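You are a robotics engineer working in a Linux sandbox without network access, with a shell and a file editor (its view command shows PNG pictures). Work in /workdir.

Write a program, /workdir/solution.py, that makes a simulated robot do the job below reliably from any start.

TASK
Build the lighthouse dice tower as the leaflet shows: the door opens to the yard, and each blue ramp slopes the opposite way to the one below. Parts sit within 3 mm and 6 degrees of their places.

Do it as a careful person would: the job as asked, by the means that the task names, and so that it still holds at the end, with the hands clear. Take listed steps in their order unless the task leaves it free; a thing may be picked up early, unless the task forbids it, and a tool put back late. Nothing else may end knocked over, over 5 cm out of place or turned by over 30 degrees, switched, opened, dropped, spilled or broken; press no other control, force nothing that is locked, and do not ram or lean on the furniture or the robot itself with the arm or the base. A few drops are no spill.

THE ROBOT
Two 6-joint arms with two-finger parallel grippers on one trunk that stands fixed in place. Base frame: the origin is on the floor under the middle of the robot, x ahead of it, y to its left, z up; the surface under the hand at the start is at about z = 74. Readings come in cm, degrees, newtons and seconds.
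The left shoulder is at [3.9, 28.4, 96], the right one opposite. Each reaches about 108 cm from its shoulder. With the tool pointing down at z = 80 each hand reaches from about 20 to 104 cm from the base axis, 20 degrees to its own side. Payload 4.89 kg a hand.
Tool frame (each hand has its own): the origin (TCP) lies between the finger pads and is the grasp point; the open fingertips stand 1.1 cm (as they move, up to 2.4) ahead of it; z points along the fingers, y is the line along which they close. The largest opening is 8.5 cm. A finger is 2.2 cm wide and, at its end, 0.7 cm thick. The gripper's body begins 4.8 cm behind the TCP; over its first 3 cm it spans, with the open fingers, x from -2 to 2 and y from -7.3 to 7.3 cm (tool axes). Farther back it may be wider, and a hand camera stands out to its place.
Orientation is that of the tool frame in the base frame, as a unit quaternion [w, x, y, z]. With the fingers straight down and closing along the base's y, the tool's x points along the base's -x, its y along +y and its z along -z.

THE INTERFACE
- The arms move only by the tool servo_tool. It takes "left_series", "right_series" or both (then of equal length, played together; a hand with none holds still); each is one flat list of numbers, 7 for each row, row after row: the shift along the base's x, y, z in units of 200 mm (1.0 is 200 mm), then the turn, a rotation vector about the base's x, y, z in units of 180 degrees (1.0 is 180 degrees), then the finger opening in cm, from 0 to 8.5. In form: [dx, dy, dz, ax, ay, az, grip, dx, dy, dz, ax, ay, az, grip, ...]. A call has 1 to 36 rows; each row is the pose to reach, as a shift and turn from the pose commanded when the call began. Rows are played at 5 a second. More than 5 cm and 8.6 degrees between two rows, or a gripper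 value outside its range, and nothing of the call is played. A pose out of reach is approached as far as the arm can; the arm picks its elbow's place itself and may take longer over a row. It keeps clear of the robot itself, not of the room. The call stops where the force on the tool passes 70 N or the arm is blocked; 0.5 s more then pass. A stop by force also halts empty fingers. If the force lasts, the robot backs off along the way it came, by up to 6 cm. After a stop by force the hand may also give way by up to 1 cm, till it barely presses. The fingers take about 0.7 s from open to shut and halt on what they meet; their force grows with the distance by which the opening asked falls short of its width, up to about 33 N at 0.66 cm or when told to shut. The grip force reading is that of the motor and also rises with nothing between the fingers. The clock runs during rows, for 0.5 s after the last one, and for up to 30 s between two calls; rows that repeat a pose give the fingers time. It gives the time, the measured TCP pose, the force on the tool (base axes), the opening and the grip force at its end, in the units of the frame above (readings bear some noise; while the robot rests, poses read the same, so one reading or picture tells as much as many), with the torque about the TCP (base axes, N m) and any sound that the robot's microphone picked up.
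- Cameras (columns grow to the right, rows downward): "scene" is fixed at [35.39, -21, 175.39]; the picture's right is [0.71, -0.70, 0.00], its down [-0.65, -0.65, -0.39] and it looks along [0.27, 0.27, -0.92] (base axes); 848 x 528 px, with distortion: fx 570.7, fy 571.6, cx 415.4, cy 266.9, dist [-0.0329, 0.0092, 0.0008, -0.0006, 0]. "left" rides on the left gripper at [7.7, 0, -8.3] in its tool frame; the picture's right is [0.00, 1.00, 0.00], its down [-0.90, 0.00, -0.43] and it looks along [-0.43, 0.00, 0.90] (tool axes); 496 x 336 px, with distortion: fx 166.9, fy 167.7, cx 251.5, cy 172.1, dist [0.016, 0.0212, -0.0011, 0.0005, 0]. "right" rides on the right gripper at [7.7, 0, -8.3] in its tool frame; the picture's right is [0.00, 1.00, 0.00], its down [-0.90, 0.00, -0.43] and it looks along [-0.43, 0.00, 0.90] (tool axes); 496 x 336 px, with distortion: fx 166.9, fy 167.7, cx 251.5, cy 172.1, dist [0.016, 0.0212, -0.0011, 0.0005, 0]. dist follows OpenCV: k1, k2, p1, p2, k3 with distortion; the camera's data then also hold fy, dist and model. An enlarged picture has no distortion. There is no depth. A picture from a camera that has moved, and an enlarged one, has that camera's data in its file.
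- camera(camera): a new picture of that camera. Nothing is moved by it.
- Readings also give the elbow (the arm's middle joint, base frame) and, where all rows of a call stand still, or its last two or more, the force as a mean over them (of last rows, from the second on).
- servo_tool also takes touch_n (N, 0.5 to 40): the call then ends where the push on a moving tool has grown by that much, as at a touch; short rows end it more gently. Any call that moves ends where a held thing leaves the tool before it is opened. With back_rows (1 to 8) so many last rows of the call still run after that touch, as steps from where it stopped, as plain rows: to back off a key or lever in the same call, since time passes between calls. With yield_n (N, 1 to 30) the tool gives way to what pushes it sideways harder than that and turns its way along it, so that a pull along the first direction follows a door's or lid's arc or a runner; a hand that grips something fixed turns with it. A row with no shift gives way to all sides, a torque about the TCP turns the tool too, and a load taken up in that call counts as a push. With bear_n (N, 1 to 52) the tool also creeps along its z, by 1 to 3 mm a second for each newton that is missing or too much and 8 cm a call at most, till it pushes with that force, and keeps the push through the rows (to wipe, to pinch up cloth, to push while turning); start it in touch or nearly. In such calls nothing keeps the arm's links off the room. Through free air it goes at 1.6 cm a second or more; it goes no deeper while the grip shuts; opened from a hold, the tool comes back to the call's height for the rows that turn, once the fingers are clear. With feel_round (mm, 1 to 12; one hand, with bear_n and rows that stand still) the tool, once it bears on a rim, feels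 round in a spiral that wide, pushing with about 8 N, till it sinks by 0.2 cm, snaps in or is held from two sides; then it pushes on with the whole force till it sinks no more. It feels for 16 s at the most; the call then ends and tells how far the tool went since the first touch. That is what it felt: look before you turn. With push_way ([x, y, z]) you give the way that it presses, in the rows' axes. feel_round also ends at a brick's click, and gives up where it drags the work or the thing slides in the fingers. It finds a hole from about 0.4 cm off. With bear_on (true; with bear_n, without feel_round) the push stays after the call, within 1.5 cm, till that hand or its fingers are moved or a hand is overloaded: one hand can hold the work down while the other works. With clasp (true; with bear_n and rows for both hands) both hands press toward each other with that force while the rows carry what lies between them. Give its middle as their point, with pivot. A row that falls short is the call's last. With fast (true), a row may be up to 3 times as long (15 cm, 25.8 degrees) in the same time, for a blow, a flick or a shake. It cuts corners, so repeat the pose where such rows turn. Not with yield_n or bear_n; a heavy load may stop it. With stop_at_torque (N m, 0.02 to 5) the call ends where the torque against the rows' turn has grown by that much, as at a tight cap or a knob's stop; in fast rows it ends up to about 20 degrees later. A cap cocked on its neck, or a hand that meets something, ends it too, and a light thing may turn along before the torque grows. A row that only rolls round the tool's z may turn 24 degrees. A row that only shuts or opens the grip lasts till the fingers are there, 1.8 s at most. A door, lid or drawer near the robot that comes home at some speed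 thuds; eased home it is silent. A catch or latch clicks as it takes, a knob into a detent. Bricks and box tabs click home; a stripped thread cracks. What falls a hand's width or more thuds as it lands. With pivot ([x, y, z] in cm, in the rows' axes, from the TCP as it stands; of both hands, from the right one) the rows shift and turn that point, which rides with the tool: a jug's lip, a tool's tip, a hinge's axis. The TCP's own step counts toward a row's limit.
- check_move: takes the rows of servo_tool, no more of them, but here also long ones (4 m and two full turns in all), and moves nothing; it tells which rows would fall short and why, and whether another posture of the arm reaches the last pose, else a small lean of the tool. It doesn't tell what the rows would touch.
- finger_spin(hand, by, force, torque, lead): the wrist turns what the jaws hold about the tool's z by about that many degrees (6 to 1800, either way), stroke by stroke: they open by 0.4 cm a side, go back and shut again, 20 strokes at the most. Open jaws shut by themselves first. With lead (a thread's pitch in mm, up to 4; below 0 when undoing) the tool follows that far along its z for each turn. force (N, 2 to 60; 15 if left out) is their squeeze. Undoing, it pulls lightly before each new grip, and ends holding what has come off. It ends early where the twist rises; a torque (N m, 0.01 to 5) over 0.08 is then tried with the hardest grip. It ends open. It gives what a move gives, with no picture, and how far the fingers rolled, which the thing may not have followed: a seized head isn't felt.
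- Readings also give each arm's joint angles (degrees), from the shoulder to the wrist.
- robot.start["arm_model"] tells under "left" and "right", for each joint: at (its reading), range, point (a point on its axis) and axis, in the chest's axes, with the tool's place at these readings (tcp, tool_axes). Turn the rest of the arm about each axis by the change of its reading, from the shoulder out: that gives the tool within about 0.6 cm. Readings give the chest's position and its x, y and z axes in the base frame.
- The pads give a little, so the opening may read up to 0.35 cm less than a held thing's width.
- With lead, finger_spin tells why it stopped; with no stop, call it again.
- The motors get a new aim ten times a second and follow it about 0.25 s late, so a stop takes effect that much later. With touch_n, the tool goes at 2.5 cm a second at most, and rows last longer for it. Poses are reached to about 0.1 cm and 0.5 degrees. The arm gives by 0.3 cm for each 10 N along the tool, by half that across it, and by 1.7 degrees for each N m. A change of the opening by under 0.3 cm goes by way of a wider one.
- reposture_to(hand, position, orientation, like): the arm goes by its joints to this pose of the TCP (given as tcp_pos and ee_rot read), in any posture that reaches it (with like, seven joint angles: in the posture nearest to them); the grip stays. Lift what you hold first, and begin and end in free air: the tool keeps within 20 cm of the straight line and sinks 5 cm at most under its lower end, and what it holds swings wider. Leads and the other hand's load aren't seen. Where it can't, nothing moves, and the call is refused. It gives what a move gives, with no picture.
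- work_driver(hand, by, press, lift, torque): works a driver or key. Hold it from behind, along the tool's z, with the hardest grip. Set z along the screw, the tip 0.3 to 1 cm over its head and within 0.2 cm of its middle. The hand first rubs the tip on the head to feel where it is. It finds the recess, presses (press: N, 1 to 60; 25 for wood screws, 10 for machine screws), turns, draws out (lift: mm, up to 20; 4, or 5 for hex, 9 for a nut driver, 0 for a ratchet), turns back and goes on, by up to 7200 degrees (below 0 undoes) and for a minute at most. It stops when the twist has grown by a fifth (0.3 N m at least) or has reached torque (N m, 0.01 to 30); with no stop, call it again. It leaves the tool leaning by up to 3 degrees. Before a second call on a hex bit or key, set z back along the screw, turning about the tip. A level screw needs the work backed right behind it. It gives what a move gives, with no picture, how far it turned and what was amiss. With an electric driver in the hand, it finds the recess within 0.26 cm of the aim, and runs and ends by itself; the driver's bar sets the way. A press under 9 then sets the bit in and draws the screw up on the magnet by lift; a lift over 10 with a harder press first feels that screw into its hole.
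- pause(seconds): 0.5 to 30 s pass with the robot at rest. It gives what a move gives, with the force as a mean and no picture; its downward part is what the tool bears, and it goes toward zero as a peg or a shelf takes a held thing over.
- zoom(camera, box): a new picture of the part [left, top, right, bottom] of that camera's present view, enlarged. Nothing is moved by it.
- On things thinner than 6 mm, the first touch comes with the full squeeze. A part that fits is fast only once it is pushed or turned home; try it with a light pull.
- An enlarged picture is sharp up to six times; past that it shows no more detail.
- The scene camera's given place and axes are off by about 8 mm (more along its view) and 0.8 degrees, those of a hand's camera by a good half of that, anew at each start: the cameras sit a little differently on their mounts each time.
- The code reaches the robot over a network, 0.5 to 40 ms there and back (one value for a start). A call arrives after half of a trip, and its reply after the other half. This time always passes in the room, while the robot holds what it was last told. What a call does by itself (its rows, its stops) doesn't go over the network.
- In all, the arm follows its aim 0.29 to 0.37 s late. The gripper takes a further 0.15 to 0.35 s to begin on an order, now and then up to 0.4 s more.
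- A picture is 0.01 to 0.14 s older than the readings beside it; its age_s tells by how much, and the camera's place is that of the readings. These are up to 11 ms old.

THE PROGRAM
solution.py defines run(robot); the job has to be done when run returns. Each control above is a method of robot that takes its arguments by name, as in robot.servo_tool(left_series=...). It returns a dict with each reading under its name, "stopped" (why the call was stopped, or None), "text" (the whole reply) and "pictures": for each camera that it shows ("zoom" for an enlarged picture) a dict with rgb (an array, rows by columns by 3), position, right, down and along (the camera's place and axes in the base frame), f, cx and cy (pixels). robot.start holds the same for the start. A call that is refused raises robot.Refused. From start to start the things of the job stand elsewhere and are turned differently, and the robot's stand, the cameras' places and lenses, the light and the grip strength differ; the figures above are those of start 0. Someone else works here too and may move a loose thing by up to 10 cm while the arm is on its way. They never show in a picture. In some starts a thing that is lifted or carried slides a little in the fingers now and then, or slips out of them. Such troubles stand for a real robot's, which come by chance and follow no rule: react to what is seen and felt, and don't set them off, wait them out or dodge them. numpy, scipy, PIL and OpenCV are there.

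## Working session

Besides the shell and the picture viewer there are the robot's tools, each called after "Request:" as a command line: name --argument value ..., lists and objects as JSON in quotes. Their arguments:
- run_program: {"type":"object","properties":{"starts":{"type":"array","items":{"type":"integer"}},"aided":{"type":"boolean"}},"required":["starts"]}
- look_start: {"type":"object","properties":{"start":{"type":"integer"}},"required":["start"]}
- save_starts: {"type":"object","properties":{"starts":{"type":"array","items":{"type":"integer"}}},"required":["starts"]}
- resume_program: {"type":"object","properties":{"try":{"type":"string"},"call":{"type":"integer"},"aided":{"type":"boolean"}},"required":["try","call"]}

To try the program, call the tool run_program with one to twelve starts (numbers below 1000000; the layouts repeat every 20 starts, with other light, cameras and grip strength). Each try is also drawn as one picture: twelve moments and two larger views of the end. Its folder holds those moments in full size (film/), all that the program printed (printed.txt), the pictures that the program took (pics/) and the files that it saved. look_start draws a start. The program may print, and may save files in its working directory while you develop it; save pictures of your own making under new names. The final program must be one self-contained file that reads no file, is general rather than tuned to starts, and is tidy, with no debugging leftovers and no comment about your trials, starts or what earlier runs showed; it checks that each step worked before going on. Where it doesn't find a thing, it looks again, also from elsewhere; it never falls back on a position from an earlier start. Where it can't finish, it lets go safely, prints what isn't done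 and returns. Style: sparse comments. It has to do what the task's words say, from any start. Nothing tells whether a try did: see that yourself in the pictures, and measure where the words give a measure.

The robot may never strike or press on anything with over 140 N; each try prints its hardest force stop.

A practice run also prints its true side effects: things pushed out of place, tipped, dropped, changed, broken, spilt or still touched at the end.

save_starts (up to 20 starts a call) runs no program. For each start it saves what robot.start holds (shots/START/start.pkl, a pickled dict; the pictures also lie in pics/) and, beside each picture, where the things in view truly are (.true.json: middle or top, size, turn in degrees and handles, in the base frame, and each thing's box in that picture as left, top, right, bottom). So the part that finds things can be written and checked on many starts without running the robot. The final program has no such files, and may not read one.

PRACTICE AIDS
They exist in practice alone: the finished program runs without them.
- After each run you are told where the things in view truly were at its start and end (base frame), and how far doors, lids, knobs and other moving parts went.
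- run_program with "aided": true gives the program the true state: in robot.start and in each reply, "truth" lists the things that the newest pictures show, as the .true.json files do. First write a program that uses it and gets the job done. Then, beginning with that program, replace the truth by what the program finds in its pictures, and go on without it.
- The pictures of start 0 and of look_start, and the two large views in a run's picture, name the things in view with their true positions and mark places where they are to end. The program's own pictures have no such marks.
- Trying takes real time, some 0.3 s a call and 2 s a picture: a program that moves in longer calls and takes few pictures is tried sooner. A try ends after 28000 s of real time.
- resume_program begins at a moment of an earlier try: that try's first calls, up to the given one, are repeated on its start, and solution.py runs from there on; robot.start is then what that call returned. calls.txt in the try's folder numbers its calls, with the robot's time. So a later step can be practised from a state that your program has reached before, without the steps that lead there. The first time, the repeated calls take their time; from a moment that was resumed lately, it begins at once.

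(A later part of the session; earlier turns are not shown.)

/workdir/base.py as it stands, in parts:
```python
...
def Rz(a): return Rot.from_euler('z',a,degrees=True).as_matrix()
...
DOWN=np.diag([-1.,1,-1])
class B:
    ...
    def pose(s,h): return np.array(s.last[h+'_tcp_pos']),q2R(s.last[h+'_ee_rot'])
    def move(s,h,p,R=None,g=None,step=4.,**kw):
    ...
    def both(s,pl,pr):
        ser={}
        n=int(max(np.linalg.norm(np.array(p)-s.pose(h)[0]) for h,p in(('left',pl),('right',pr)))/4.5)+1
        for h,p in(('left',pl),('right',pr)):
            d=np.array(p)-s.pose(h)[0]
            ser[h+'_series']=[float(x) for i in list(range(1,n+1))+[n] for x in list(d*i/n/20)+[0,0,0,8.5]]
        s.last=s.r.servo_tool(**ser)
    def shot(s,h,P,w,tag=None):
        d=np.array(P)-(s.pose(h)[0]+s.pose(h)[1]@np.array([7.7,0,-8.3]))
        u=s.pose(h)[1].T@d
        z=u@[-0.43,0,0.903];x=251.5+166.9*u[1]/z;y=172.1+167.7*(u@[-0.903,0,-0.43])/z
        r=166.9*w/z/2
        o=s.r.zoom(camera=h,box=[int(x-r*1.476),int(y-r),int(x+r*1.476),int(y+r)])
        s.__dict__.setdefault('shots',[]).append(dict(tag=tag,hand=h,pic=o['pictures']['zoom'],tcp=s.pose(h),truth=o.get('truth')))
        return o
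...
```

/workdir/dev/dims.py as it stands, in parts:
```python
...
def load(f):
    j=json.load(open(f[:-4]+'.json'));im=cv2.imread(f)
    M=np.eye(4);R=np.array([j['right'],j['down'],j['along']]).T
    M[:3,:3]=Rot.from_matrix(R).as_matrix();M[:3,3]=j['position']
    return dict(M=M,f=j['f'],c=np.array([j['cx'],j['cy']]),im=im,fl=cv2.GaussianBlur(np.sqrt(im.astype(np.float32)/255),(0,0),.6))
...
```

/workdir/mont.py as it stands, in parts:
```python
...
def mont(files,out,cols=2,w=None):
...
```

```bash
cd /workdir; ls -la; ls runs; cat base.py; cat solution.py
```

```text
total 48
drwxr-xr-x  7 agent agent 4096 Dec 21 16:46 .
drwxr-xr-x 22 root  root  4096 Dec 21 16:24 ..
-rw-r--r--  1 agent agent 3100 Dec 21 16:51 base.py
drwxr-xr-x  2 agent agent 4096 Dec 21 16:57 dev
-rw-r--r--  1 agent agent  678 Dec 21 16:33 mont.py
drwxr-xr-x  2 agent agent 4096 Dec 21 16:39 pics
drwxr-xr-x 22 agent agent 4096 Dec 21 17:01 runs
drwxr-xr-x 22 agent agent 4096 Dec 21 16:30 shots
-rw-r--r--  1 agent agent 4117 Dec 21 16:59 solution.py
drwxr-xr-x  3 agent agent 4096 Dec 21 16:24 start0
-rw-r--r--  1 agent agent  680 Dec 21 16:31 survey.py
002_start0
003_start0
004_start16
005_start16
006_start16
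007_start104
007_start117
008_start16
009_start100
009_start102
009_start103
009_start106
009_start109
009_start110
009_start111
009_start112
009_start114
009_start119
009_start124
009_start137
import numpy as np, cv2, pickle, time
from scipy.spatial.transform import Rotation as Rot
def q2R(q): return Rot.from_quat([q[1],q[2],q[3],q[0]]).as_matrix()
def R2q(R):
    q=Rot.from_matrix(R).as_quat(); return [q[3],q[0],q[1],q[2]]
def Rz(a): return Rot.from_euler('z',a,degrees=True).as_matrix()
def Ry(a): return Rot.from_euler('y',a,degrees=True).as_matrix()
def Rx(a): return Rot.from_euler('x',a,degrees=True).as_matrix()
DOWN=np.diag([-1.,1,-1])
class B:
    def __init__(s,robot):
        s.r=robot; s.last=robot.start; s.grip={'left':8.5,'right':8.5}
    def pose(s,h): return np.array(s.last[h+'_tcp_pos']),q2R(s.last[h+'_ee_rot'])
    def move(s,h,p,R=None,g=None,step=4.,**kw):
        p0,R0=s.pose(h)
        if R is None: R=R0
        if p is None: p=p0
        if g is not None: s.grip[h]=g
        d=np.array(p)-p0; rv=Rot.from_matrix(R@R0.T).as_rotvec(degrees=True)
        n=int(max(1,np.ceil(np.linalg.norm(d)/step),np.ceil(np.linalg.norm(rv)/8)))
        rows=[]
        for i in list(range(1,n+1))+[n]:
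            rows+=list(d*i/n/20)+list(rv*i/n/180)+[s.grip[h]]
        t=time.time()
        s.last=s.r.servo_tool(**{h+'_series':[float(x) for x in rows]},**kw)
        print('move',h,np.round(p,2),s.last[h+'_tcp_pos'],s.last[h+'_ee_rot'],s.last['stopped'],s.last[h+'_contact_force'],s.last[h+'_opening'],list(s.last['pictures']),round(time.time()-t,1))
        return s.last
    def zoomat(s,h,P,w):
        c=s.r.camera(camera=h)['pictures'][h]
        d=np.array(P)-c['position']; z=d@c['along']
        u=c['cx']+c['f']*(d@c['right'])/z; v=c['cy']+c['f']*(d@c['down'])/z
        r=c['f']*w/z/2
        return s.r.zoom(camera=h,box=[int(u-r*1.47),int(v-r),int(u+r*1.47),int(v+r)])
    def lookpose(s,P,az,el,dist):
        # camera looks at P, travelling direction azimuth az, el degrees below level
        R=Rz(az)@Ry(-(90-el-25.5))@DOWN
        along=R@np.array([-0.43,0,0.903])
        return np.array(P)-along*dist-R@np.array([7.7,0,-8.3]),R
    def both(s,pl,pr):
        ser={}
        n=int(max(np.linalg.norm(np.array(p)-s.pose(h)[0]) for h,p in(('left',pl),('right',pr)))/4.5)+1
        for h,p in(('left',pl),('right',pr)):
            d=np.array(p)-s.pose(h)[0]
            ser[h+'_series']=[float(x) for i in list(range(1,n+1))+[n] for x in list(d*i/n/20)+[0,0,0,8.5]]
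        s.last=s.r.servo_tool(**ser)
    def shot(s,h,P,w,tag=None):
        d=np.array(P)-(s.pose(h)[0]+s.pose(h)[1]@np.array([7.7,0,-8.3]))
        u=s.pose(h)[1].T@d
        z=u@[-0.43,0,0.903];x=251.5+166.9*u[1]/z;y=172.1+167.7*(u@[-0.903,0,-0.43])/z
        r=166.9*w/z/2
        o=s.r.zoom(camera=h,box=[int(x-r*1.476),int(y-r),int(x+r*1.476),int(y+r)])
        s.__dict__.setdefault('shots',[]).append(dict(tag=tag,hand=h,pic=o['pictures']['zoom'],tcp=s.pose(h),truth=o.get('truth')))
        return o
    def view(s,h,P,yaw,lean,off,dist,w,roll=0,tag=None):
        R=Rz(yaw)@Ry(-lean)@Rx(roll)@DOWN
        ray=R@np.array([-np.sin(np.radians(off)),0,np.cos(np.radians(off))])
        p=np.array(P)-ray*dist-R@np.array([7.7,0,-8.3])
        s.move(h,p,R)
        s.shot(h,P,w,tag)
import numpy as np, cv2, pickle, time
from scipy.spatial.transform import Rotation as Rot
def q2R(q): return Rot.from_quat([q[1],q[2],q[3],q[0]]).as_matrix()
def R2q(R):
    q=Rot.from_matrix(R).as_quat(); return [q[3],q[0],q[1],q[2]]
def Rz(a): return Rot.from_euler('z',a,degrees=True).as_matrix()
def Ry(a): return Rot.from_euler('y',a,degrees=True).as_matrix()
def Rx(a): return Rot.from_euler('x',a,degrees=True).as_matrix()
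DOWN=np.diag([-1.,1,-1])
class B:
    def __init__(s,robot):
        s.r=robot; s.last=robot.start; s.grip={'left':8.5,'right':8.5}
    def pose(s,h): return np.array(s.last[h+'_tcp_pos']),q2R(s.last[h+'_ee_rot'])
    def move(s,h,p,R=None,g=None,step=4.,**kw):
        p0,R0=s.pose(h)
        if R is None: R=R0
        if p is None: p=p0
        if g is not None: s.grip[h]=g
        d=np.array(p)-p0; rv=Rot.from_matrix(R@R0.T).as_rotvec(degrees=True)
        n=int(max(1,np.ceil(np.linalg.norm(d)/step),np.ceil(np.linalg.norm(rv)/8)))
        rows=[]
        for i in list(range(1,n+1))+[n]:
            rows+=list(d*i/n/20)+list(rv*i/n/180)+[s.grip[h]]
        t=time.time()
        s.last=s.r.servo_tool(**{h+'_series':[float(x) for x in rows]},**kw)

        return s.last
    def zoomat(s,h,P,w):
        c=s.r.camera(camera=h)['pictures'][h]
        d=np.array(P)-c['position']; z=d@c['along']
        u=c['cx']+c['f']*(d@c['right'])/z; v=c['cy']+c['f']*(d@c['down'])/z
        r=c['f']*w/z/2
        return s.r.zoom(camera=h,box=[int(u-r*1.47),int(v-r),int(u+r*1.47),int(v+r)])
    def lookpose(s,P,az,el,dist):
        # camera looks at P, travelling direction azimuth az, el degrees below level
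        R=Rz(az)@Ry(-(90-el-25.5))@DOWN
        along=R@np.array([-0.43,0,0.903])
        return np.array(P)-along*dist-R@np.array([7.7,0,-8.3]),R
    def both(s,pl,pr):
        ser={}
        n=int(max(np.linalg.norm(np.array(p)-s.pose(h)[0]) for h,p in(('left',pl),('right',pr)))/4.5)+1
        for h,p in(('left',pl),('right',pr)):
            d=np.array(p)-s.pose(h)[0]
            ser[h+'_series']=[float(x) for i in list(range(1,n+1))+[n] for x in list(d*i/n/20)+[0,0,0,8.5]]
        s.last=s.r.servo_tool(**ser)
    def shot(s,h,P,w,tag=None):
        d=np.array(P)-(s.pose(h)[0]+s.pose(h)[1]@np.array([7.7,0,-8.3]))
        u=s.pose(h)[1].T@d
        z=u@[-0.43,0,0.903];x=251.5+166.9*u[1]/z;y=172.1+167.7*(u@[-0.903,0,-0.43])/z
        r=166.9*w/z/2
        o=s.r.zoom(camera=h,box=[int(x-r*1.476),int(y-r),int(x+r*1.476),int(y+r)])
        s.__dict__.setdefault('shots',[]).append(dict(tag=tag,hand=h,pic=o['pictures']['zoom'],tcp=s.pose(h),truth=o.get('truth')))
        return o
    def view(s,h,P,yaw,lean,off,dist,w,roll=0,tag=None):
        R=Rz(yaw)@Ry(-lean)@Rx(roll)@DOWN
        ray=R@np.array([-np.sin(np.radians(off)),0,np.cos(np.radians(off))])
        p=np.array(P)-ray*dist-R@np.array([7.7,0,-8.3])
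        s.move(h,p,R)
        s.shot(h,P,w,tag)
def run(robot):
    b=B(robot)
    tr={}
    def add(t):
        for o in t or []: tr[(o['name'],tuple(np.round(o['centre'][:2])))]=o
    add(robot.start['truth'])
    for x,ax in((42,44),(58,66),(74,88)):
        b.both([x,23,112],[x,-23,112])
        b.shot('left',[ax,23,75],42,'survey');b.shot('right',[ax,-23,75],42,'survey')
    yard=[o for o in tr.values() if o['name']=='dice yard'][0]
    C=np.array(yard['centre'])+[0,1,0]
    b.both([50,45,108],[50,-45,108])
    for h,sg in(('left',1),('right',-1)):
        for yaw,lean,off,dist,w in [(0,0,12,34,17),(0,30,22,26,16),(90*sg,0,20,28,23),(-90*sg,0,20,28,23)]:
            b.view(h,C,yaw,lean,off,dist,w,tag='cal')
        for o in sorted(tr.values(),key=lambda o:o['centre'][0]):
            if 'size' in o and o['size'][0]<7 and (o['centre'][1]>2)==(sg>0):
                a=(o['yaw']+45)%90-45
                P=o['centre']
                if abs(P[1])>0: b.move(h,[min(P[0],b.pose(h)[0][0]),P[1],90],Rz(a)@DOWN)
                b.view(h,P,a,0,24,19,11,tag=('part',o))
                b.view(h,P,a-45*np.sign(a+.1),0,32,20,11,tag=('part',o))
        b.move(h,[50,45*sg,108],DOWN)
    pickle.dump((b.shots,list(tr.values())),open('data.pkl','wb'))
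```

```bash
cd /workdir; cat dev/dims.py; cat survey.py; cat mont.py
```

```text
import numpy as np, cv2, json, glob, sys
from scipy.spatial import ConvexHull
from scipy.spatial.transform import Rotation as Rot
from scipy.optimize import least_squares
sys.path.insert(0,'..')
from mont import mont
def T(p=(0,0,0),rv=(0,0,0)):
    M=np.eye(4);M[:3,:3]=Rot.from_rotvec(rv).as_matrix();M[:3,3]=p;return M
def load(f):
    j=json.load(open(f[:-4]+'.json'));im=cv2.imread(f)
    M=np.eye(4);R=np.array([j['right'],j['down'],j['along']]).T
    M[:3,:3]=Rot.from_matrix(R).as_matrix();M[:3,3]=j['position']
    return dict(M=M,f=j['f'],c=np.array([j['cx'],j['cy']]),im=im,fl=cv2.GaussianBlur(np.sqrt(im.astype(np.float32)/255),(0,0),.6))
def rect(x0,x1,y0,y1,z):
    c=[(x0,y0,z),(x1,y0,z),(x1,y1,z),(x0,y1,z)];return [(c[i],c[(i+1)%4]) for i in range(4)]
def sq(w,z): return rect(-w/2,w/2,-w/2,w/2,z)
def posts(w,a,b): return [((x*w/2,y*w/2,a),(x*w/2,y*w/2,b)) for x in(-1,1) for y in(-1,1)]
def box(x0,x1,y0,y1,z0,z1): return [(x,y,z) for x in(x0,x1) for y in(y0,y1) for z in(z0,z1)]
def tube(o,i,a,b):
    o/=2;i/=2
    return [box(-o,o,i,o,a,b),box(-o,o,-o,-i,a,b),box(i,o,-o,o,a,b),box(-o,-i,-o,o,a,b)]
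def wedge(xh,xl,w,z0,z1):
    L=[];w/=2
    for y in(-w,w): L+=[((xh,y,z0),(xh,y,z1)),((xh,y,z1),(xl,y,z0)),((xl,y,z0),(xh,y,z0))]
    L+=[((x,-w,z),(x,w,z)) for x,z in((xh,z0),(xh,z1),(xl,z0))]
    return L,[(x,y,z) for x,z in((xh,z0),(xh,z1),(xl,z0)) for y in(-w,w)]
def circ(r,z,n=32):
    a=np.linspace(0,2*np.pi,n+1);r=r/np.cos(np.pi/n)**.67;c=[(r*np.cos(t),r*np.sin(t),z) for t in a];return [(c[i],c[i+1]) for i in range(n)]
def yard(x0=-4.5,x1=15.5,w=5.5,h=1.4,xf=3.5,xw=3.5,t=.6,hw=2.7,pl=4.3,hp=1.9,rw=3.6,rh=-1.8,rl=1.8,rz=3.9):
    L=rect(x0,x1,-w,w,h)[:1]+rect(x0,x1,-w,w,h)[2:]+sq(pl,hp)+sq(pl,h)+rect(xf,x1-t,-w+t,w-t,h)
    L+=[((xw,s*y,hw),(x1-(w-y),s*y,hw)) for s in(-1,1) for y in(w,w-t)]+[((x1-d,-w+d,hw),(x1-d,w-d,hw)) for d in(0,t)]
    l,s=wedge(rh,rl,rw,hp,rz)
    return L+l,[box(x0,x1,-w,w,0,h),box(-pl/2,pl/2,-pl/2,pl/2,h,hp),s,box(xw,x1,w-t,w,h,hw),box(xw,x1,-w,-w+t,h,hw),box(x1-t,x1,-w,w,h,hw)]
def deck(o=5.8,a=.5,b=1.3,c=1.8,l=4.3,i=3.6,rw=3.5,rh=-1.75,rl=0,r0=.7,rz=3.3):
    L=sq(o,a)+sq(o,b)+posts(o,a,b)+sq(l,c)+sq(l,b)+sq(i,c)
    ll,s=wedge(rh,rl,rw,r0,rz)
    return L+ll,tube(o,i,a,b)+tube(l,i,0,c)+[s]
def storey(o=5.2,i=4.5,h=4.):
    return sq(o,0)+sq(o,h)+sq(i,h)+posts(o,0,h)+sq(i,0),tube(o,i,0,h)
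def green(o=5.2,i=4.5,h=5.,dw=1.6,dh=3.2):
    L=sq(o,h)+sq(i,h)+posts(o,0,h)+[sq(o,0)[k] for k in(0,2,3)]+[sq(i,0)[k] for k in(0,2,3)]
    for x in(i/2,o/2): L+=[((x,y,0),(x,y,dh)) for y in(-dw,dw)]+[((x,-dw,dh),(x,dw,dh))]
    t=tube(o,i,0,h)
    return L,t[:2]+t[3:]+[box(i/2,o/2,-o/2,o/2,dh,h),box(i/2,o/2,-o/2,-dw,0,h),box(i/2,o/2,dw,o/2,0,h)]
def gallery(o=6.,a=.5,b=1.3,c=2.3,h=2.6,ri=5.4,i=3.2):
    return sq(o,a)+sq(o,h)+sq(ri,h)+sq(o,c)+sq(i,b)+sq(i,0)+posts(o,a,h)+sq(o,b),tube(o,i,a,b)+tube(4.3,i,0,a)+tube(o,ri,c,h)
def lamp(ro=2.6,h=5.2,ri=2.25,zc=4.2,rb=1.92,zb=3.4,z0=.5):
    ring=lambda r,z:[c[0] for c in circ(r,z)]
    return circ(ro,h)+circ(ri,h)+circ(ro,zc)+circ(rb,z0)+circ(rb,zb),[ring(ro,h)+ring(ro,zc)+ring(rb,zb),ring(rb,zb)+ring(rb,z0)]
def samples(L,n=None):
    L=np.array(L,float)
    if n is None: n=np.maximum(1,np.round(np.linalg.norm(L[:,1]-L[:,0],axis=1)/.3)).astype(int)
    k=np.repeat(np.arange(len(L)),n);fr=np.concatenate([(np.arange(m)+.5)/m for m in n])
    d=L[k,1]-L[k,0]
    return L[k,0]+d*fr[:,None],d/np.linalg.norm(d,axis=1)[:,None],n
def visible(P,eye,S):
    ok=np.ones(len(P),bool);D=eye-P
    for s in S:
        E=ConvexHull(np.array(s,float)).equations
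        a=P@E[:,:3].T+E[:,3]+.015;b=D@E[:,:3].T
        with np.errstate(all='ignore'): t=-a/b
        lo=np.where(b<0,t,0).max(1).clip(0);hi=np.where(b>0,t,1).min(1)
        ok&=~(lo<hi)
    return ok
def proj(v,X,P):
    Q=P@X[:3,:3].T+X[:3,3];return Q[:,:2]/Q[:,2:]*v['f']+v['c']
def match(v,X,P,Tn,S,reach):
    eye=np.linalg.inv(X)[:3,3];u=proj(v,X,P);t=proj(v,X,P+.01*Tn)-u;t/=np.linalg.norm(t,axis=1)[:,None];n=t[:,::-1]*[1,-1]
    H,W=v['im'].shape[:2]
    ok=visible(P,eye,S)&(u[:,0]>4)&(u[:,1]>4)&(u[:,0]<W-5)&(u[:,1]<H-5)
    s=np.arange(-reach-1,reach+1.01,.25);prof=0
    for a in(-2,-1,0,1,2):
        q=(u[:,None]+n[:,None]*s[None,:,None]+a*t[:,None]).astype(np.float32)
        prof=prof+cv2.remap(v['fl'],q[...,0],q[...,1],cv2.INTER_LINEAR,borderMode=cv2.BORDER_REPLICATE)/5
    g=np.linalg.norm(prof[:,4:]-prof[:,:-4],axis=2);s=s[2:-2]
    pk=(g[:,1:-1]>=g[:,2:])&(g[:,1:-1]>g[:,:-2])&(g[:,1:-1]>.012);sc=np.sqrt(g[:,1:-1])*pk*np.exp(-.5*(s[1:-1]/reach*1.5)**2)
    k=sc.argmax(1);ok&=sc.max(1)>0
    i=np.flatnonzero(ok)
    return i,(u+n*s[1:-1][k][:,None])[i],n[i],np.minimum(1,g[np.arange(len(g)),k+1]/.06)[i]**.5
def fit(fn,views,pose,cal,free,fitcal,reaches,fitpose=[0,1,2,3,4,5]):
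    import inspect
    d={k:p.default for k,p in inspect.signature(fn).parameters.items()}
    x=np.r_[np.zeros(6),cal,[d[k] for k in free]];n=samples(fn()[0])[2];x0=x.copy()
    mask=np.r_[np.isin(np.arange(6),fitpose),np.full(6,fitcal),np.ones(len(free),bool)]
    def Xs(x): return [np.linalg.inv(v['M']@T(x[6:9],x[9:12]))@pose@T(x[:3],x[3:6]) for v in views]
    for it,r in enumerate(reaches):
        L,S=fn(**dict(zip(free,x[12:])));P,Tn,_=samples(L,n)
        ms=[match(v,X,P,Tn,S,r) for v,X in zip(views,Xs(x))]
        m=mask.copy()
        if r>5: m[12:]=False
        def res(y):
            z=x.copy();z[m]=y
            P=samples(fn(**dict(zip(free,z[12:])))[0],n)[0]
            return np.concatenate([w*((proj(v,X,P[i])-q)*nn).sum(1) for v,X,(i,q,nn,w) in zip(views,Xs(z),ms)]+[(z-x0)[12:]*2])
        o=least_squares(res,x[m],loss='cauchy',f_scale=r/6,max_nfev=15,x_scale='jac');x[m]=o.x
    print(fn.__name__,'median res',np.median(abs(o.fun)).round(2),'cal',x[6:9].round(3),np.degrees(x[9:12]).round(2))
    Pz=pose@T(x[:3],x[3:6]);print(' pose',Pz[:3,3].round(3),Rot.from_matrix(Pz[:3,:3]).as_euler('xyz',degrees=True).round(2));print(' ',{k:round(float(a),3) for k,a in zip(free,x[12:])})
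    ims=[]
    L,S=fn(**dict(zip(free,x[12:])));P,Tn,_=samples(L,n*2)
    for v,X in zip(views,Xs(x)):
        im=cv2.resize(v['im'],None,fx=2,fy=2,interpolation=cv2.INTER_CUBIC)
        for u in proj(v,X,P[visible(P,np.linalg.inv(X)[:3,3],S)]): cv2.circle(im,tuple(np.round((u*2+.5)*8).astype(int)),8,(0,255,255),-1,cv2.LINE_AA,3)
        ims.append(im)
    return x[6:12],ims
if __name__=='__main__':
    V=[load(f) for f in sorted(glob.glob('../runs/005_start16/pics/*zoom.png'))]
    R=[16,16,12,12,8,8,6,5,5,4,4,3,3,3]
    cal,ims=fit(yard,V[:9],T([61.8,7.5,74],[0,0,-np.pi/2]),np.zeros(6),'x0 x1 w xf t hw pl hp rw rh rl rz'.split(),True,R)
    mont([ims[k] for k in(0,3,5,7)],'../pics/a.png',2,800)
    out=[]
    for k,(fn,p,yaw,free) in enumerate([(deck,[48,6.3,74],128,'o a c l i rw rh rl r0 rz'),(storey,[47.7,-16,74],0,'o i h'),(gallery,[49,16.9,74],-136,'o a b c ri i'),(lamp,[65.2,-14.5,74.9],0,'ro ri zc rb zb z0'),(green,[56.2,-31.8,74.9],-142,'o i h dw dh')]):
        _,ims=fit(fn,V[9+3*k:12+3*k],T(p,[0,0,np.radians(yaw)]),cal,free.split(),False,[6,6,5,4,4,3,3,3])
        out.append(ims[1])
    mont(out,'../pics/b.png',3,620)
import json,pickle,numpy as np
for s in range(20):
    d={}
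    for c in ['scene','left','right']:
        for t in json.load(open(f'shots/{s}/pics/000_{c}.true.json'))['things']:
            d.setdefault((t['name'],tuple(t['centre'])),[t,[]])[1].append(c[0])
    st=pickle.load(open(f'shots/{s}/start.pkl','rb'))
    p=st['pictures']['scene']
    print('==',s,'L',st['left_tcp_pos'],'R',st['right_tcp_pos'],'chest',st['chest position'],'cam',p['position'],p['along'],p['f'],p['rgb'].shape, st['pictures']['left']['f'])
    for k,(t,c) in sorted(d.items()):
        print('   ',t['name'],t['centre'],t.get('size'),t.get('yaw'),'tilt',t.get('tilt'),t.get('foot_top_z'),''.join(c))
import cv2,numpy as np,sys
def mont(files,out,cols=2,w=None):
    ims=[cv2.imread(f) if isinstance(f,str) else f for f in files]
    H=max(i.shape[0] for i in ims);W=max(i.shape[1] for i in ims)
    if w: 
        ims=[cv2.resize(i,(w,int(i.shape[0]*w/i.shape[1])),interpolation=cv2.INTER_AREA if w<i.shape[1] else cv2.INTER_CUBIC) for i in ims]
        H=max(i.shape[0] for i in ims);W=w
    rows=(len(ims)+cols-1)//cols
    M=np.zeros((rows*H,cols*W,3),np.uint8)
    for k,i in enumerate(ims): M[k//cols*H:k//cols*H+i.shape[0],k%cols*W:k%cols*W+i.shape[1]]=i
    cv2.imwrite(out,M)
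if __name__=='__main__':
    mont(sys.argv[4:],sys.argv[1],int(sys.argv[2]),int(sys.argv[3]))
```

View /workdir/start0/pics/000_scene.png

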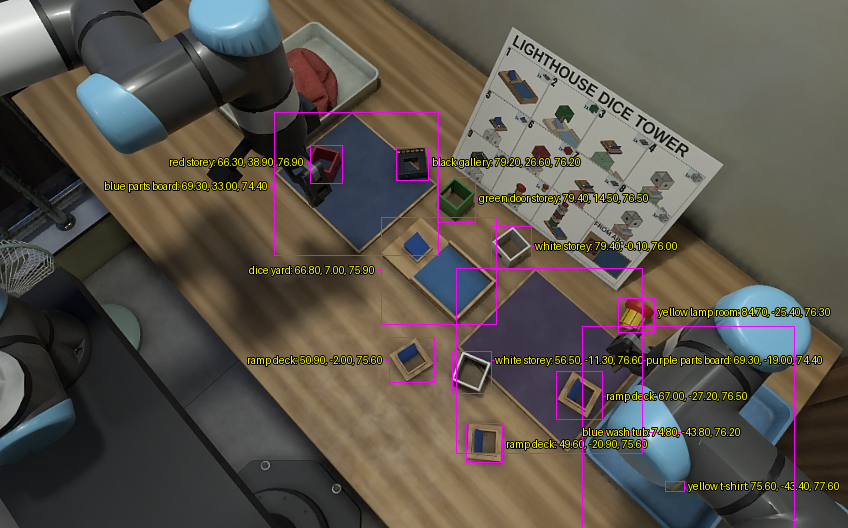

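```bash
cd /workdir; cat > dev/show.py <<'E'
import pickle,sys,numpy as np,cv2
sys.path.insert(0,'/workdir')
from mont import mont
s=sys.argv[1]; kind=sys.argv[2]
shots,tr=pickle.load(open(f'/workdir/runs/009_start{s}/data.pkl','rb'))
ims=[np.ascontiguousarray(x['pic']['rgb'][...,::-1]) for x in shots if (x['tag']==kind or (kind=='part' and isinstance(x['tag'],tuple)))]
mont(ims,'/workdir/pics/a.png',int(sys.argv[3]),int(sys.argv[4]))
for t in tr: print({k:v for k,v in t.items() if k!='box'})
print(shots[0]['pic'].keys(), shots[0]['pic']['f'],shots[0]['pic']['cx'],shots[0]['pic']['cy'],shots[0]['pic']['rgb'].shape)
E
python3 dev/show.py 100 survey 2 700
```

```text
{'name': 'green door storey', 'centre': [79.4, 14.4, 76.5], 'size': [5.2, 5.2, 5.0], 'yaw': 92.0, 'tilt': 0, 'foot_top_z': [74.0, 79.0]}
{'name': 'ramp deck', 'centre': [50.9, -2.0, 75.6], 'size': [5.8, 5.8, 3.3], 'yaw': -101.0, 'tilt': 0, 'foot_top_z': [74.0, 77.3]}
{'name': 'white storey', 'centre': [79.4, -0.2, 76.0], 'size': [5.2, 5.2, 4.0], 'yaw': -97.0, 'tilt': 0, 'foot_top_z': [74.0, 78.0]}
{'name': 'ramp deck', 'centre': [49.6, -20.9, 75.6], 'size': [5.8, 5.8, 3.3], 'yaw': -50.0, 'tilt': 0, 'foot_top_z': [74.0, 77.3]}
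{'name': 'red storey', 'centre': [66.3, 38.9, 76.9], 'size': [5.2, 5.2, 4.0], 'yaw': -153.0, 'tilt': 0, 'foot_top_z': [74.9, 78.9]}
{'name': 'ramp deck', 'centre': [67.0, -27.2, 76.5], 'size': [5.8, 5.8, 3.3], 'yaw': -79.0, 'tilt': 0, 'foot_top_z': [74.9, 78.2]}
{'name': 'white storey', 'centre': [56.5, -11.3, 76.6], 'size': [5.2, 5.2, 4.0], 'yaw': 21.0, 'tilt': 11, 'foot_top_z': [74.0, 79.2]}
{'name': 'black gallery', 'centre': [79.2, 26.6, 76.2], 'size': [6.0, 6.0, 2.6], 'yaw': 141.0, 'tilt': 0, 'foot_top_z': [74.9, 77.5]}
{'name': 'yellow lamp room', 'centre': [84.7, -25.5, 76.3], 'size': [5.2, 5.2, 5.2], 'yaw': -80.0, 'tilt': 79, 'foot_top_z': [72.9, 79.6]}
{'name': 'purple parts board', 'centre': [69.3, -19.0, 74.4], 'size': [26.0, 22.0, 0.9], 'yaw': -90.0, 'tilt': 0, 'foot_top_z': [74.0, 74.9]}
{'name': 'yellow t-shirt', 'centre': [75.6, -43.4, 77.6], 'corners': [[65.8, -48.1, 75.5], [81.2, -53.3, 75.1], [83.6, -34.4, 74.7], [70.4, -35.7, 74.7]], 'top_z': 84.7}
{'name': 'blue parts board', 'centre': [69.3, 33.0, 74.4], 'size': [26.0, 22.0, 0.9], 'yaw': -90.0, 'tilt': 0, 'foot_top_z': [74.0, 74.9]}
{'name': 'dice yard', 'centre': [66.8, 7.0, 75.9], 'size': [20.0, 11.0, 3.9], 'yaw': -90.0, 'tilt': 0, 'foot_top_z': [74.0, 77.9]}
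{'name': 'blue wash tub', 'centre': [74.8, -43.8, 76.2], 'size': [22.2, 30.0, 4.5], 'yaw': 90.0, 'tilt': 0, 'foot_top_z': [74.0, 78.5]}
dict_keys(['position', 'right', 'down', 'along', 'f', 'cx', 'cy', 'age_s', 'rgb']) 361.6 250.3 248.9 (331, 496, 3)
```

View /workdir/pics/a.png

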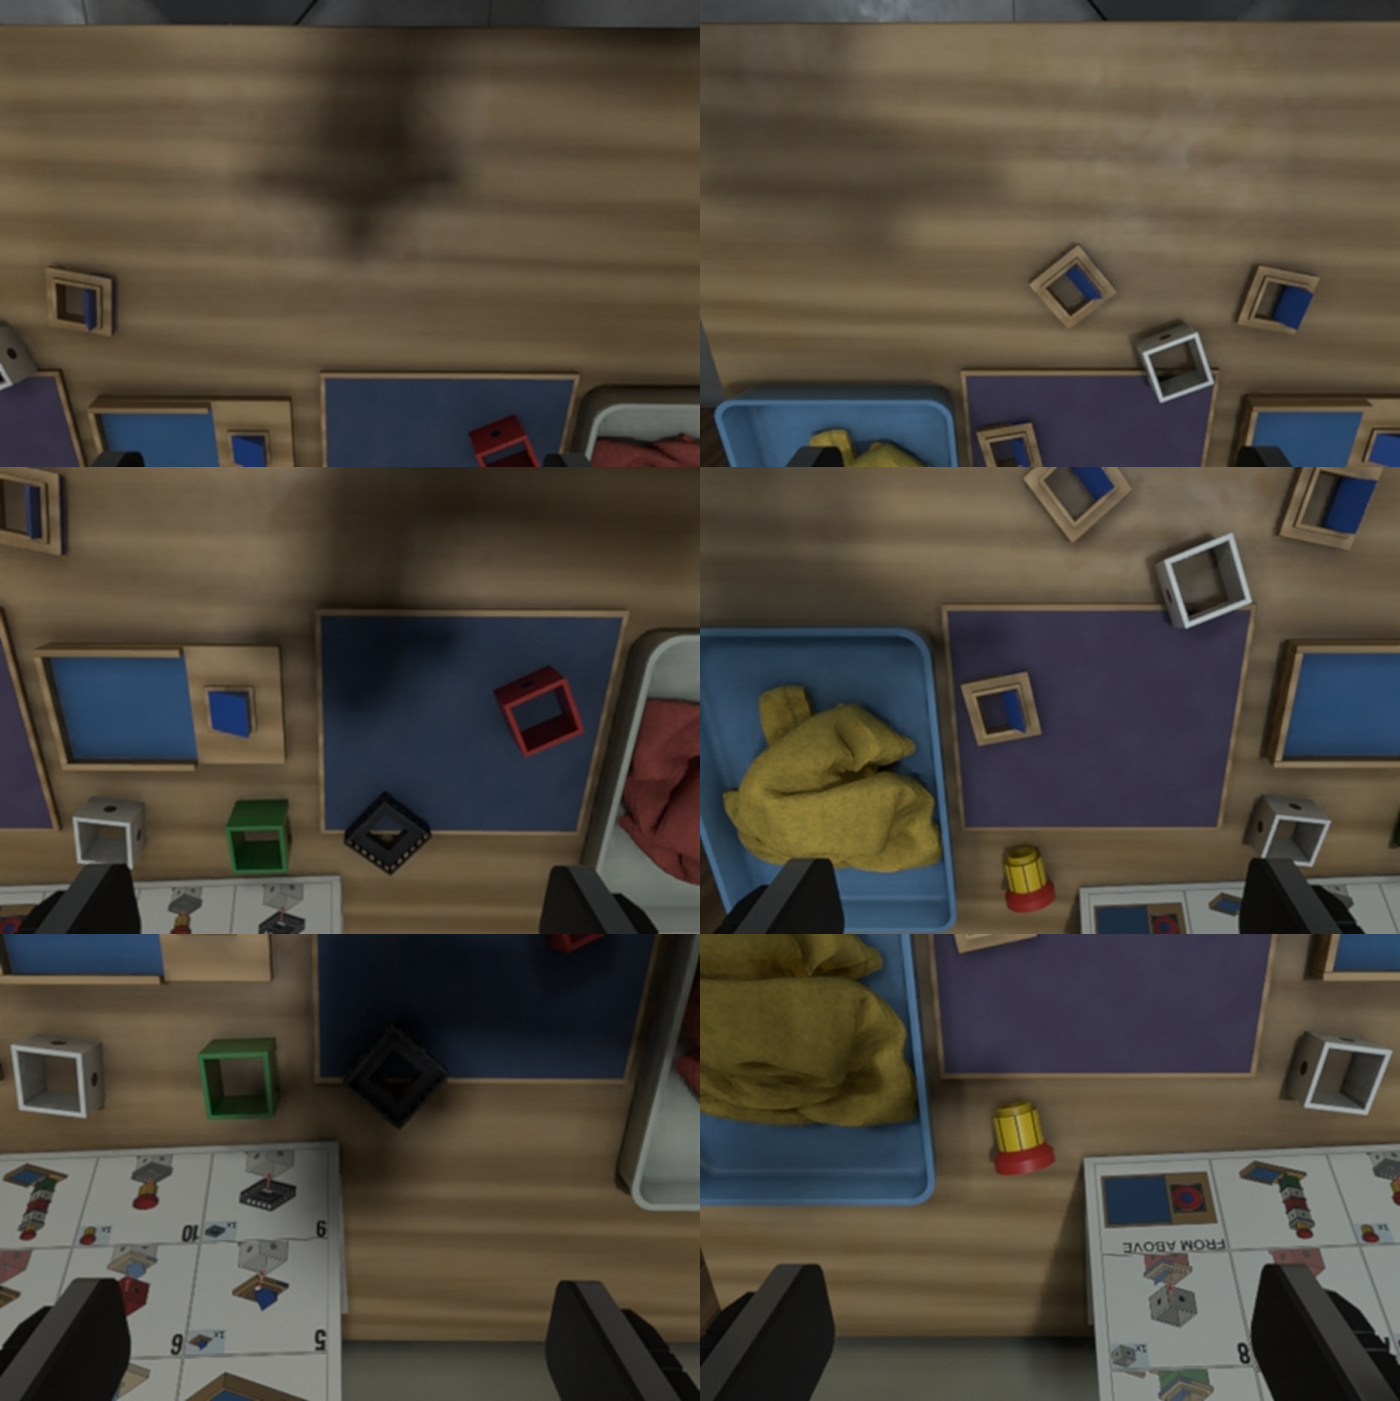

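```bash
cd /workdir; cp solution.py dev/gather.py; cat base.py | sed "s/^        print('move'.*$/        pass/" > solution.py; cat >> solution.py <<'E'
def run(robot):
    b=B(robot)
    tr={}
    def add(t):
        for o in t or []: tr[(o['name'],tuple(np.round(o['centre'][:2])))]=o
    add(robot.start['truth'])
    b.both([50,45,108],[50,-30,108])
    add(robot.camera(camera='scene')['truth'])
    yard=[o for o in tr.values() if o['name']=='dice yard'][0]
    O=np.array([yard['centre'][0],yard['centre'][1]+5.5,74])
    h='right'
    def rep(tag,ref):
        l=b.last
        print(tag,np.round(np.array(l[h+'_tcp_pos'])-ref,2),l['stopped'] and l['stopped'][:25],l[h+'_contact_force'],l[h+'_wrist_torque'],l[h+'_opening'],[x for x in l['text'].split('\n') if 'sound' in x or 'click' in x or 'felt' in x])
    def go(p,R=None,n=3):
        for i in range(n):
            b.move(h,p,R)
            if np.linalg.norm(b.pose(h)[0]-p)<.04: break
    def pick(o,zt,yawt):
        a=(o['yaw']-yawt+45)%90-45
        k=yawt+a-o['yaw']
        P=np.array([*o['centre'][:2],o['foot_top_z'][0]])
        b.move(h,P+[0,0,14],Rz(a)@DOWN,8.5); go(P+[0,0,zt],Rz(a)@DOWN); b.move(h,None,None,0); b.move(h,P+[0,0,20])
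        return a-o['yaw']+yawt
    g=[o for o in tr.values() if o['name'].startswith('green')][0]
    yw=pick(g,3.4,-90)
    yw=(yw+180)%360-180
    print('yaw',yw)
    R=Rz(yw)@DOWN
    S=O+[0,0,1.4+3.4]
    b.move(h,S+[0,0,12],R)
    for off in [(0,0),(.1,0),(.2,0),(.3,0),(-.1,0),(-.2,0),(-.3,0),(0,.1),(0,.2),(0,.3),(0,-.1),(0,-.2),(0,-.3)]:
        o=np.array([*off,0])
        go(S+o+[0,0,1.0],R); p0=b.pose(h)[0]-S
        b.move(h,S+o+[0,0,-.3],R,step=.3,touch_n=6); rep(str(p0.round(2)),S)
        b.move(h,b.pose(h)[0]+[0,0,1.5],R)
    for off in [(.25,.2),(-.25,.25)]:
        o=np.array([*off,0])
        go(S+o+[0,0,.7],R)
        b.last=robot.servo_tool(right_series=[0,0,0,0,0,0,0]*5,bear_n=8,feel_round=4); rep('feel',S); print(b.last['text'][:400])
        b.move(h,b.pose(h)[0]+[0,0,1.5],R)
    go(S+[0,0,1.0],R)
    b.move(h,S+[0,0,-.3],R,step=.3,touch_n=6); rep('in',S)
    b.move(h,S+[0,0,-1.],R,step=.3,touch_n=20); rep('push',S)
    b.move(h,b.pose(h)[0]+[0,0,.5],R,step=.2,touch_n=6); rep('pull',S)
    b.move(h,S+[0,0,-.3],R,step=.3,touch_n=3); rep('in',S)
    b.move(h,None,None,8); b.move(h,S+[0,0,12])
    b.move(h,S+[0,0,12],DOWN)
    b.shot(h,S,12)
    g=min([o for o in tr.values() if o['name'].startswith('ramp') and o['tilt']==0],key=lambda o:np.hypot(o['centre'][0]-55,o['centre'][1]+20))
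    yw=pick(g,2.1,90); yw=(yw+180)%360-180
    print('yaw',yw)
    R=Rz(yw)@DOWN
    S=O+[0,0,1.4+5-.5+2.1]
    b.move(h,S+[0,0,12],R)
    for off in [(0,0),(.1,0),(.2,0),(.3,0),(-.1,0),(-.2,0),(-.3,0),(0,.1),(0,.2),(0,.3),(0,-.1),(0,-.2),(0,-.3)]:
        o=np.array([*off,0])
        go(S+o+[0,0,1.0],R); p0=b.pose(h)[0]-S
        b.move(h,S+o+[0,0,-.3],R,step=.3,touch_n=6); rep(str(p0.round(2)),S)
        b.move(h,b.pose(h)[0]+[0,0,1.5],R)
    for off in [(.25,.2),(-.25,.25)]:
        o=np.array([*off,0])
        go(S+o+[0,0,.7],R)
        b.last=robot.servo_tool(right_series=[0,0,0,0,0,0,0]*5,bear_n=8,feel_round=4); rep('feel',S); print(b.last['text'][:400])
        b.move(h,b.pose(h)[0]+[0,0,1.5],R)
    go(S+[0,0,1.0],R)
    b.move(h,S+[0,0,-.3],R,step=.3,touch_n=6); rep('in',S)
    b.move(h,None,None,8); b.move(h,S+[0,0,12])
    b.shot(h,S,12)
E
```

```text
(no output)
```

Request:
run_program --starts '[16]' --aided true

```text
start 16: the program crashed; ended at 164 s after 99 calls; force stops 0; side effects: tower ramp1 is still touched; picture: runs/010_start16/film.png
truly, at the start (base frame, cm): green door storey middle [56.2, -31.8, 77.4], turned -142.0 degrees; ramp deck middle [48.0, 6.3, 75.6], turned 128.0 degrees; white storey middle [76.0, 29.7, 76.8], turned 99.0 degrees; ramp deck middle [58.8, -24.0, 76.5], turned -90.0 degrees; red storey middle [61.0, 34.0, 76.9], turned -23.0 degrees; ramp deck middle [70.6, -31.8, 76.5], turned 66.0 degrees; white storey middle [47.7, -16.0, 76.0], turned 0.0 degrees; black gallery middle [49.0, 16.9, 75.3], turned -136.0 degrees; yellow lamp room middle [65.2, -14.5, 77.5], turned -40.0 degrees; blue parts board middle [64.3, 28.0, 74.4], turned -90.0 degrees; red t-shirt middle [69.0, 52.4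, 77.6]; purple parts board middle [64.3, -24.0, 74.4], turned -90.0 degrees; white wash tub middle [69.8, 52.8, 76.2], turned 90.0 degrees; dice yard middle [61.8, 2.0, 75.9], turned -90.0 degrees; yellow t-shirt middle [70.6, -48.4, 77.6]
truly, at the end (base frame, cm): green door storey middle [61.8, 7.2, 78.2], turned -90.0 degrees; ramp deck middle [48.0, 6.3, 75.6], turned 128.0 degrees; white storey middle [76.0, 29.7, 76.8], turned 99.0 degrees; ramp deck middle [61.4, 1.9, 93.3], turned 122.0 degrees; red storey middle [61.0, 34.0, 76.9], turned -23.0 degrees; ramp deck middle [70.6, -31.8, 76.5], turned 66.0 degrees; white storey middle [47.7, -16.0, 76.0], turned 0.0 degrees; black gallery middle [49.0, 16.9, 75.3], turned -136.0 degrees; yellow lamp room middle [65.2, -14.5, 77.5], turned -40.0 degrees; dice yard middle [61.8, 2.2, 75.9], turned -90.0 degrees; lighthouse leaflet middle [90.6, -1.7, 87.3], turned -88.0 degrees; purple parts board middle [64.3, -24.0, 74.4], turned -90.0 degrees; blue parts board middle [64.3, 28.0, 74.4], turned -90.0 degrees; red t-shirt middle [69.0, 52.4, 77.6]; white wash tub middle [69.8, 52.8, 76.2], turned 90.0 degrees
(right h [0.1, 0.1, 1.1] [0.0, 0.0, -0.01] 5.2 []
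[-0.06 -0.11  1.05] [ 0.03 -0.06  0.46] stopped in row 4 (right h [-0.7, 1.2, 0.9] [-0.01, 0.05, 0.03] 5.2 []
[ 0.03 -0.15  0.93] [ 0.03 -0.17  0.46] stopped in row 4 (right h [-0.2, -0.7, 1.7] [0.01, -0.02, -0.02] 5.2 []
[-0.05 -0.31  1.02] [-0.09 -0.33  0.42] stopped in row 5 (right h [0.6, 0.0, 0.5] [0.03, 0.01, -0.02] 5.2 []
feel [-0.44  0.42 -0.22] None [-3.4, -4.2, 8.6] [-0.03, -0.02, -0.02] 5.2 []
clock: 108.2
left_tcp_pos: [50.01, 44.93, 107.93]
left_ee_rot: [0.0, 0.0, 1.0, 0.0]
left_contact_force: [-0.6, -0.7, -0.7]
left_mean force: [-0.02, -0.01, 0.03]
left_wrist_torque: [0.0, 0.02, 0.0]
left_opening: 8.52
left_gripper_force: 0.1
left_joint angles: [-21.5, -9.1, 0.0, 107.7, 98.6, 90.0, -21.5]
left_elbow: [0.22, 38.93, 137.93]
right_tcp_pos: [61.36, 7.92, 78.58]
right_ee_rot: [0.003, 0.70
feel [-0.05  0.43 -0.37] None [-1.3, 4.0, 6.8] [-0.02, -0.03, -0.03] 5.2 []
clock: 130.1
left_tcp_pos: [50.01, 44.95, 107.91]
left_ee_rot: [0.0, 0.0, 1.0, 0.0]
left_contact_force: [-0.1, 0.6, -0.4]
left_mean force: [-0.03, -0.01, 0.0]
left_wrist_torque: [0.0, 0.01, -0.01]
left_opening: 8.52
left_gripper_force: 0.1
left_joint angles: [-21.5, -9.1, 0.0, 107.7, 98.6, 90.0, -21.5]
left_elbow: [0.22, 38.93, 137.93]
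right_tcp_pos: [61.75, 7.93, 78.43]
right_ee_rot: [0.006, 0.70
in [-0.01  0.    0.1 ] stopped in row 6 (right h [0.7, -0.4, 0.7] [0.0, 0.05, -0.04] 5.2 []
push [-0.02  0.05 -0.19] None [-4.7, -2.3, 16.9] [0.01, 0.19, -0.11] 5.2 []
pull [ 0.04  0.04 -0.46] None [-1.1, 1.0, 2.3] [0.08, 0.07, -0.02] 5.2 []
in [-0.01 -0.06 -0.36] None [0.1, 0.1, 0.7] [-0.03, 0.02, 0.0] 5.2 []
yaw -180.0
Traceback (most recent call last):
  File "solution.py", line 118, in run
    b.move(h,S+o+[0,0,-.3],R,step=.3,touch_n=6); rep(str(p0.round(2)),S)
    ~~~~~~^^^^^^^^^^^^^^^^^^^^^^^^^^^^^^^^^^^^^
  File "solution.py", line 25, in move
    s.last=s.r.servo_tool(**{h+'_series':[float(x) for x in rows]},**kw)
           ~~~~~~~~~~~~~~^^^^^^^^^^^^^^^^^^^^^^^^^^^^^^^^^^^^^^^^^^^^^^^
Refused: series must be a list of 7 to 252 entries
```

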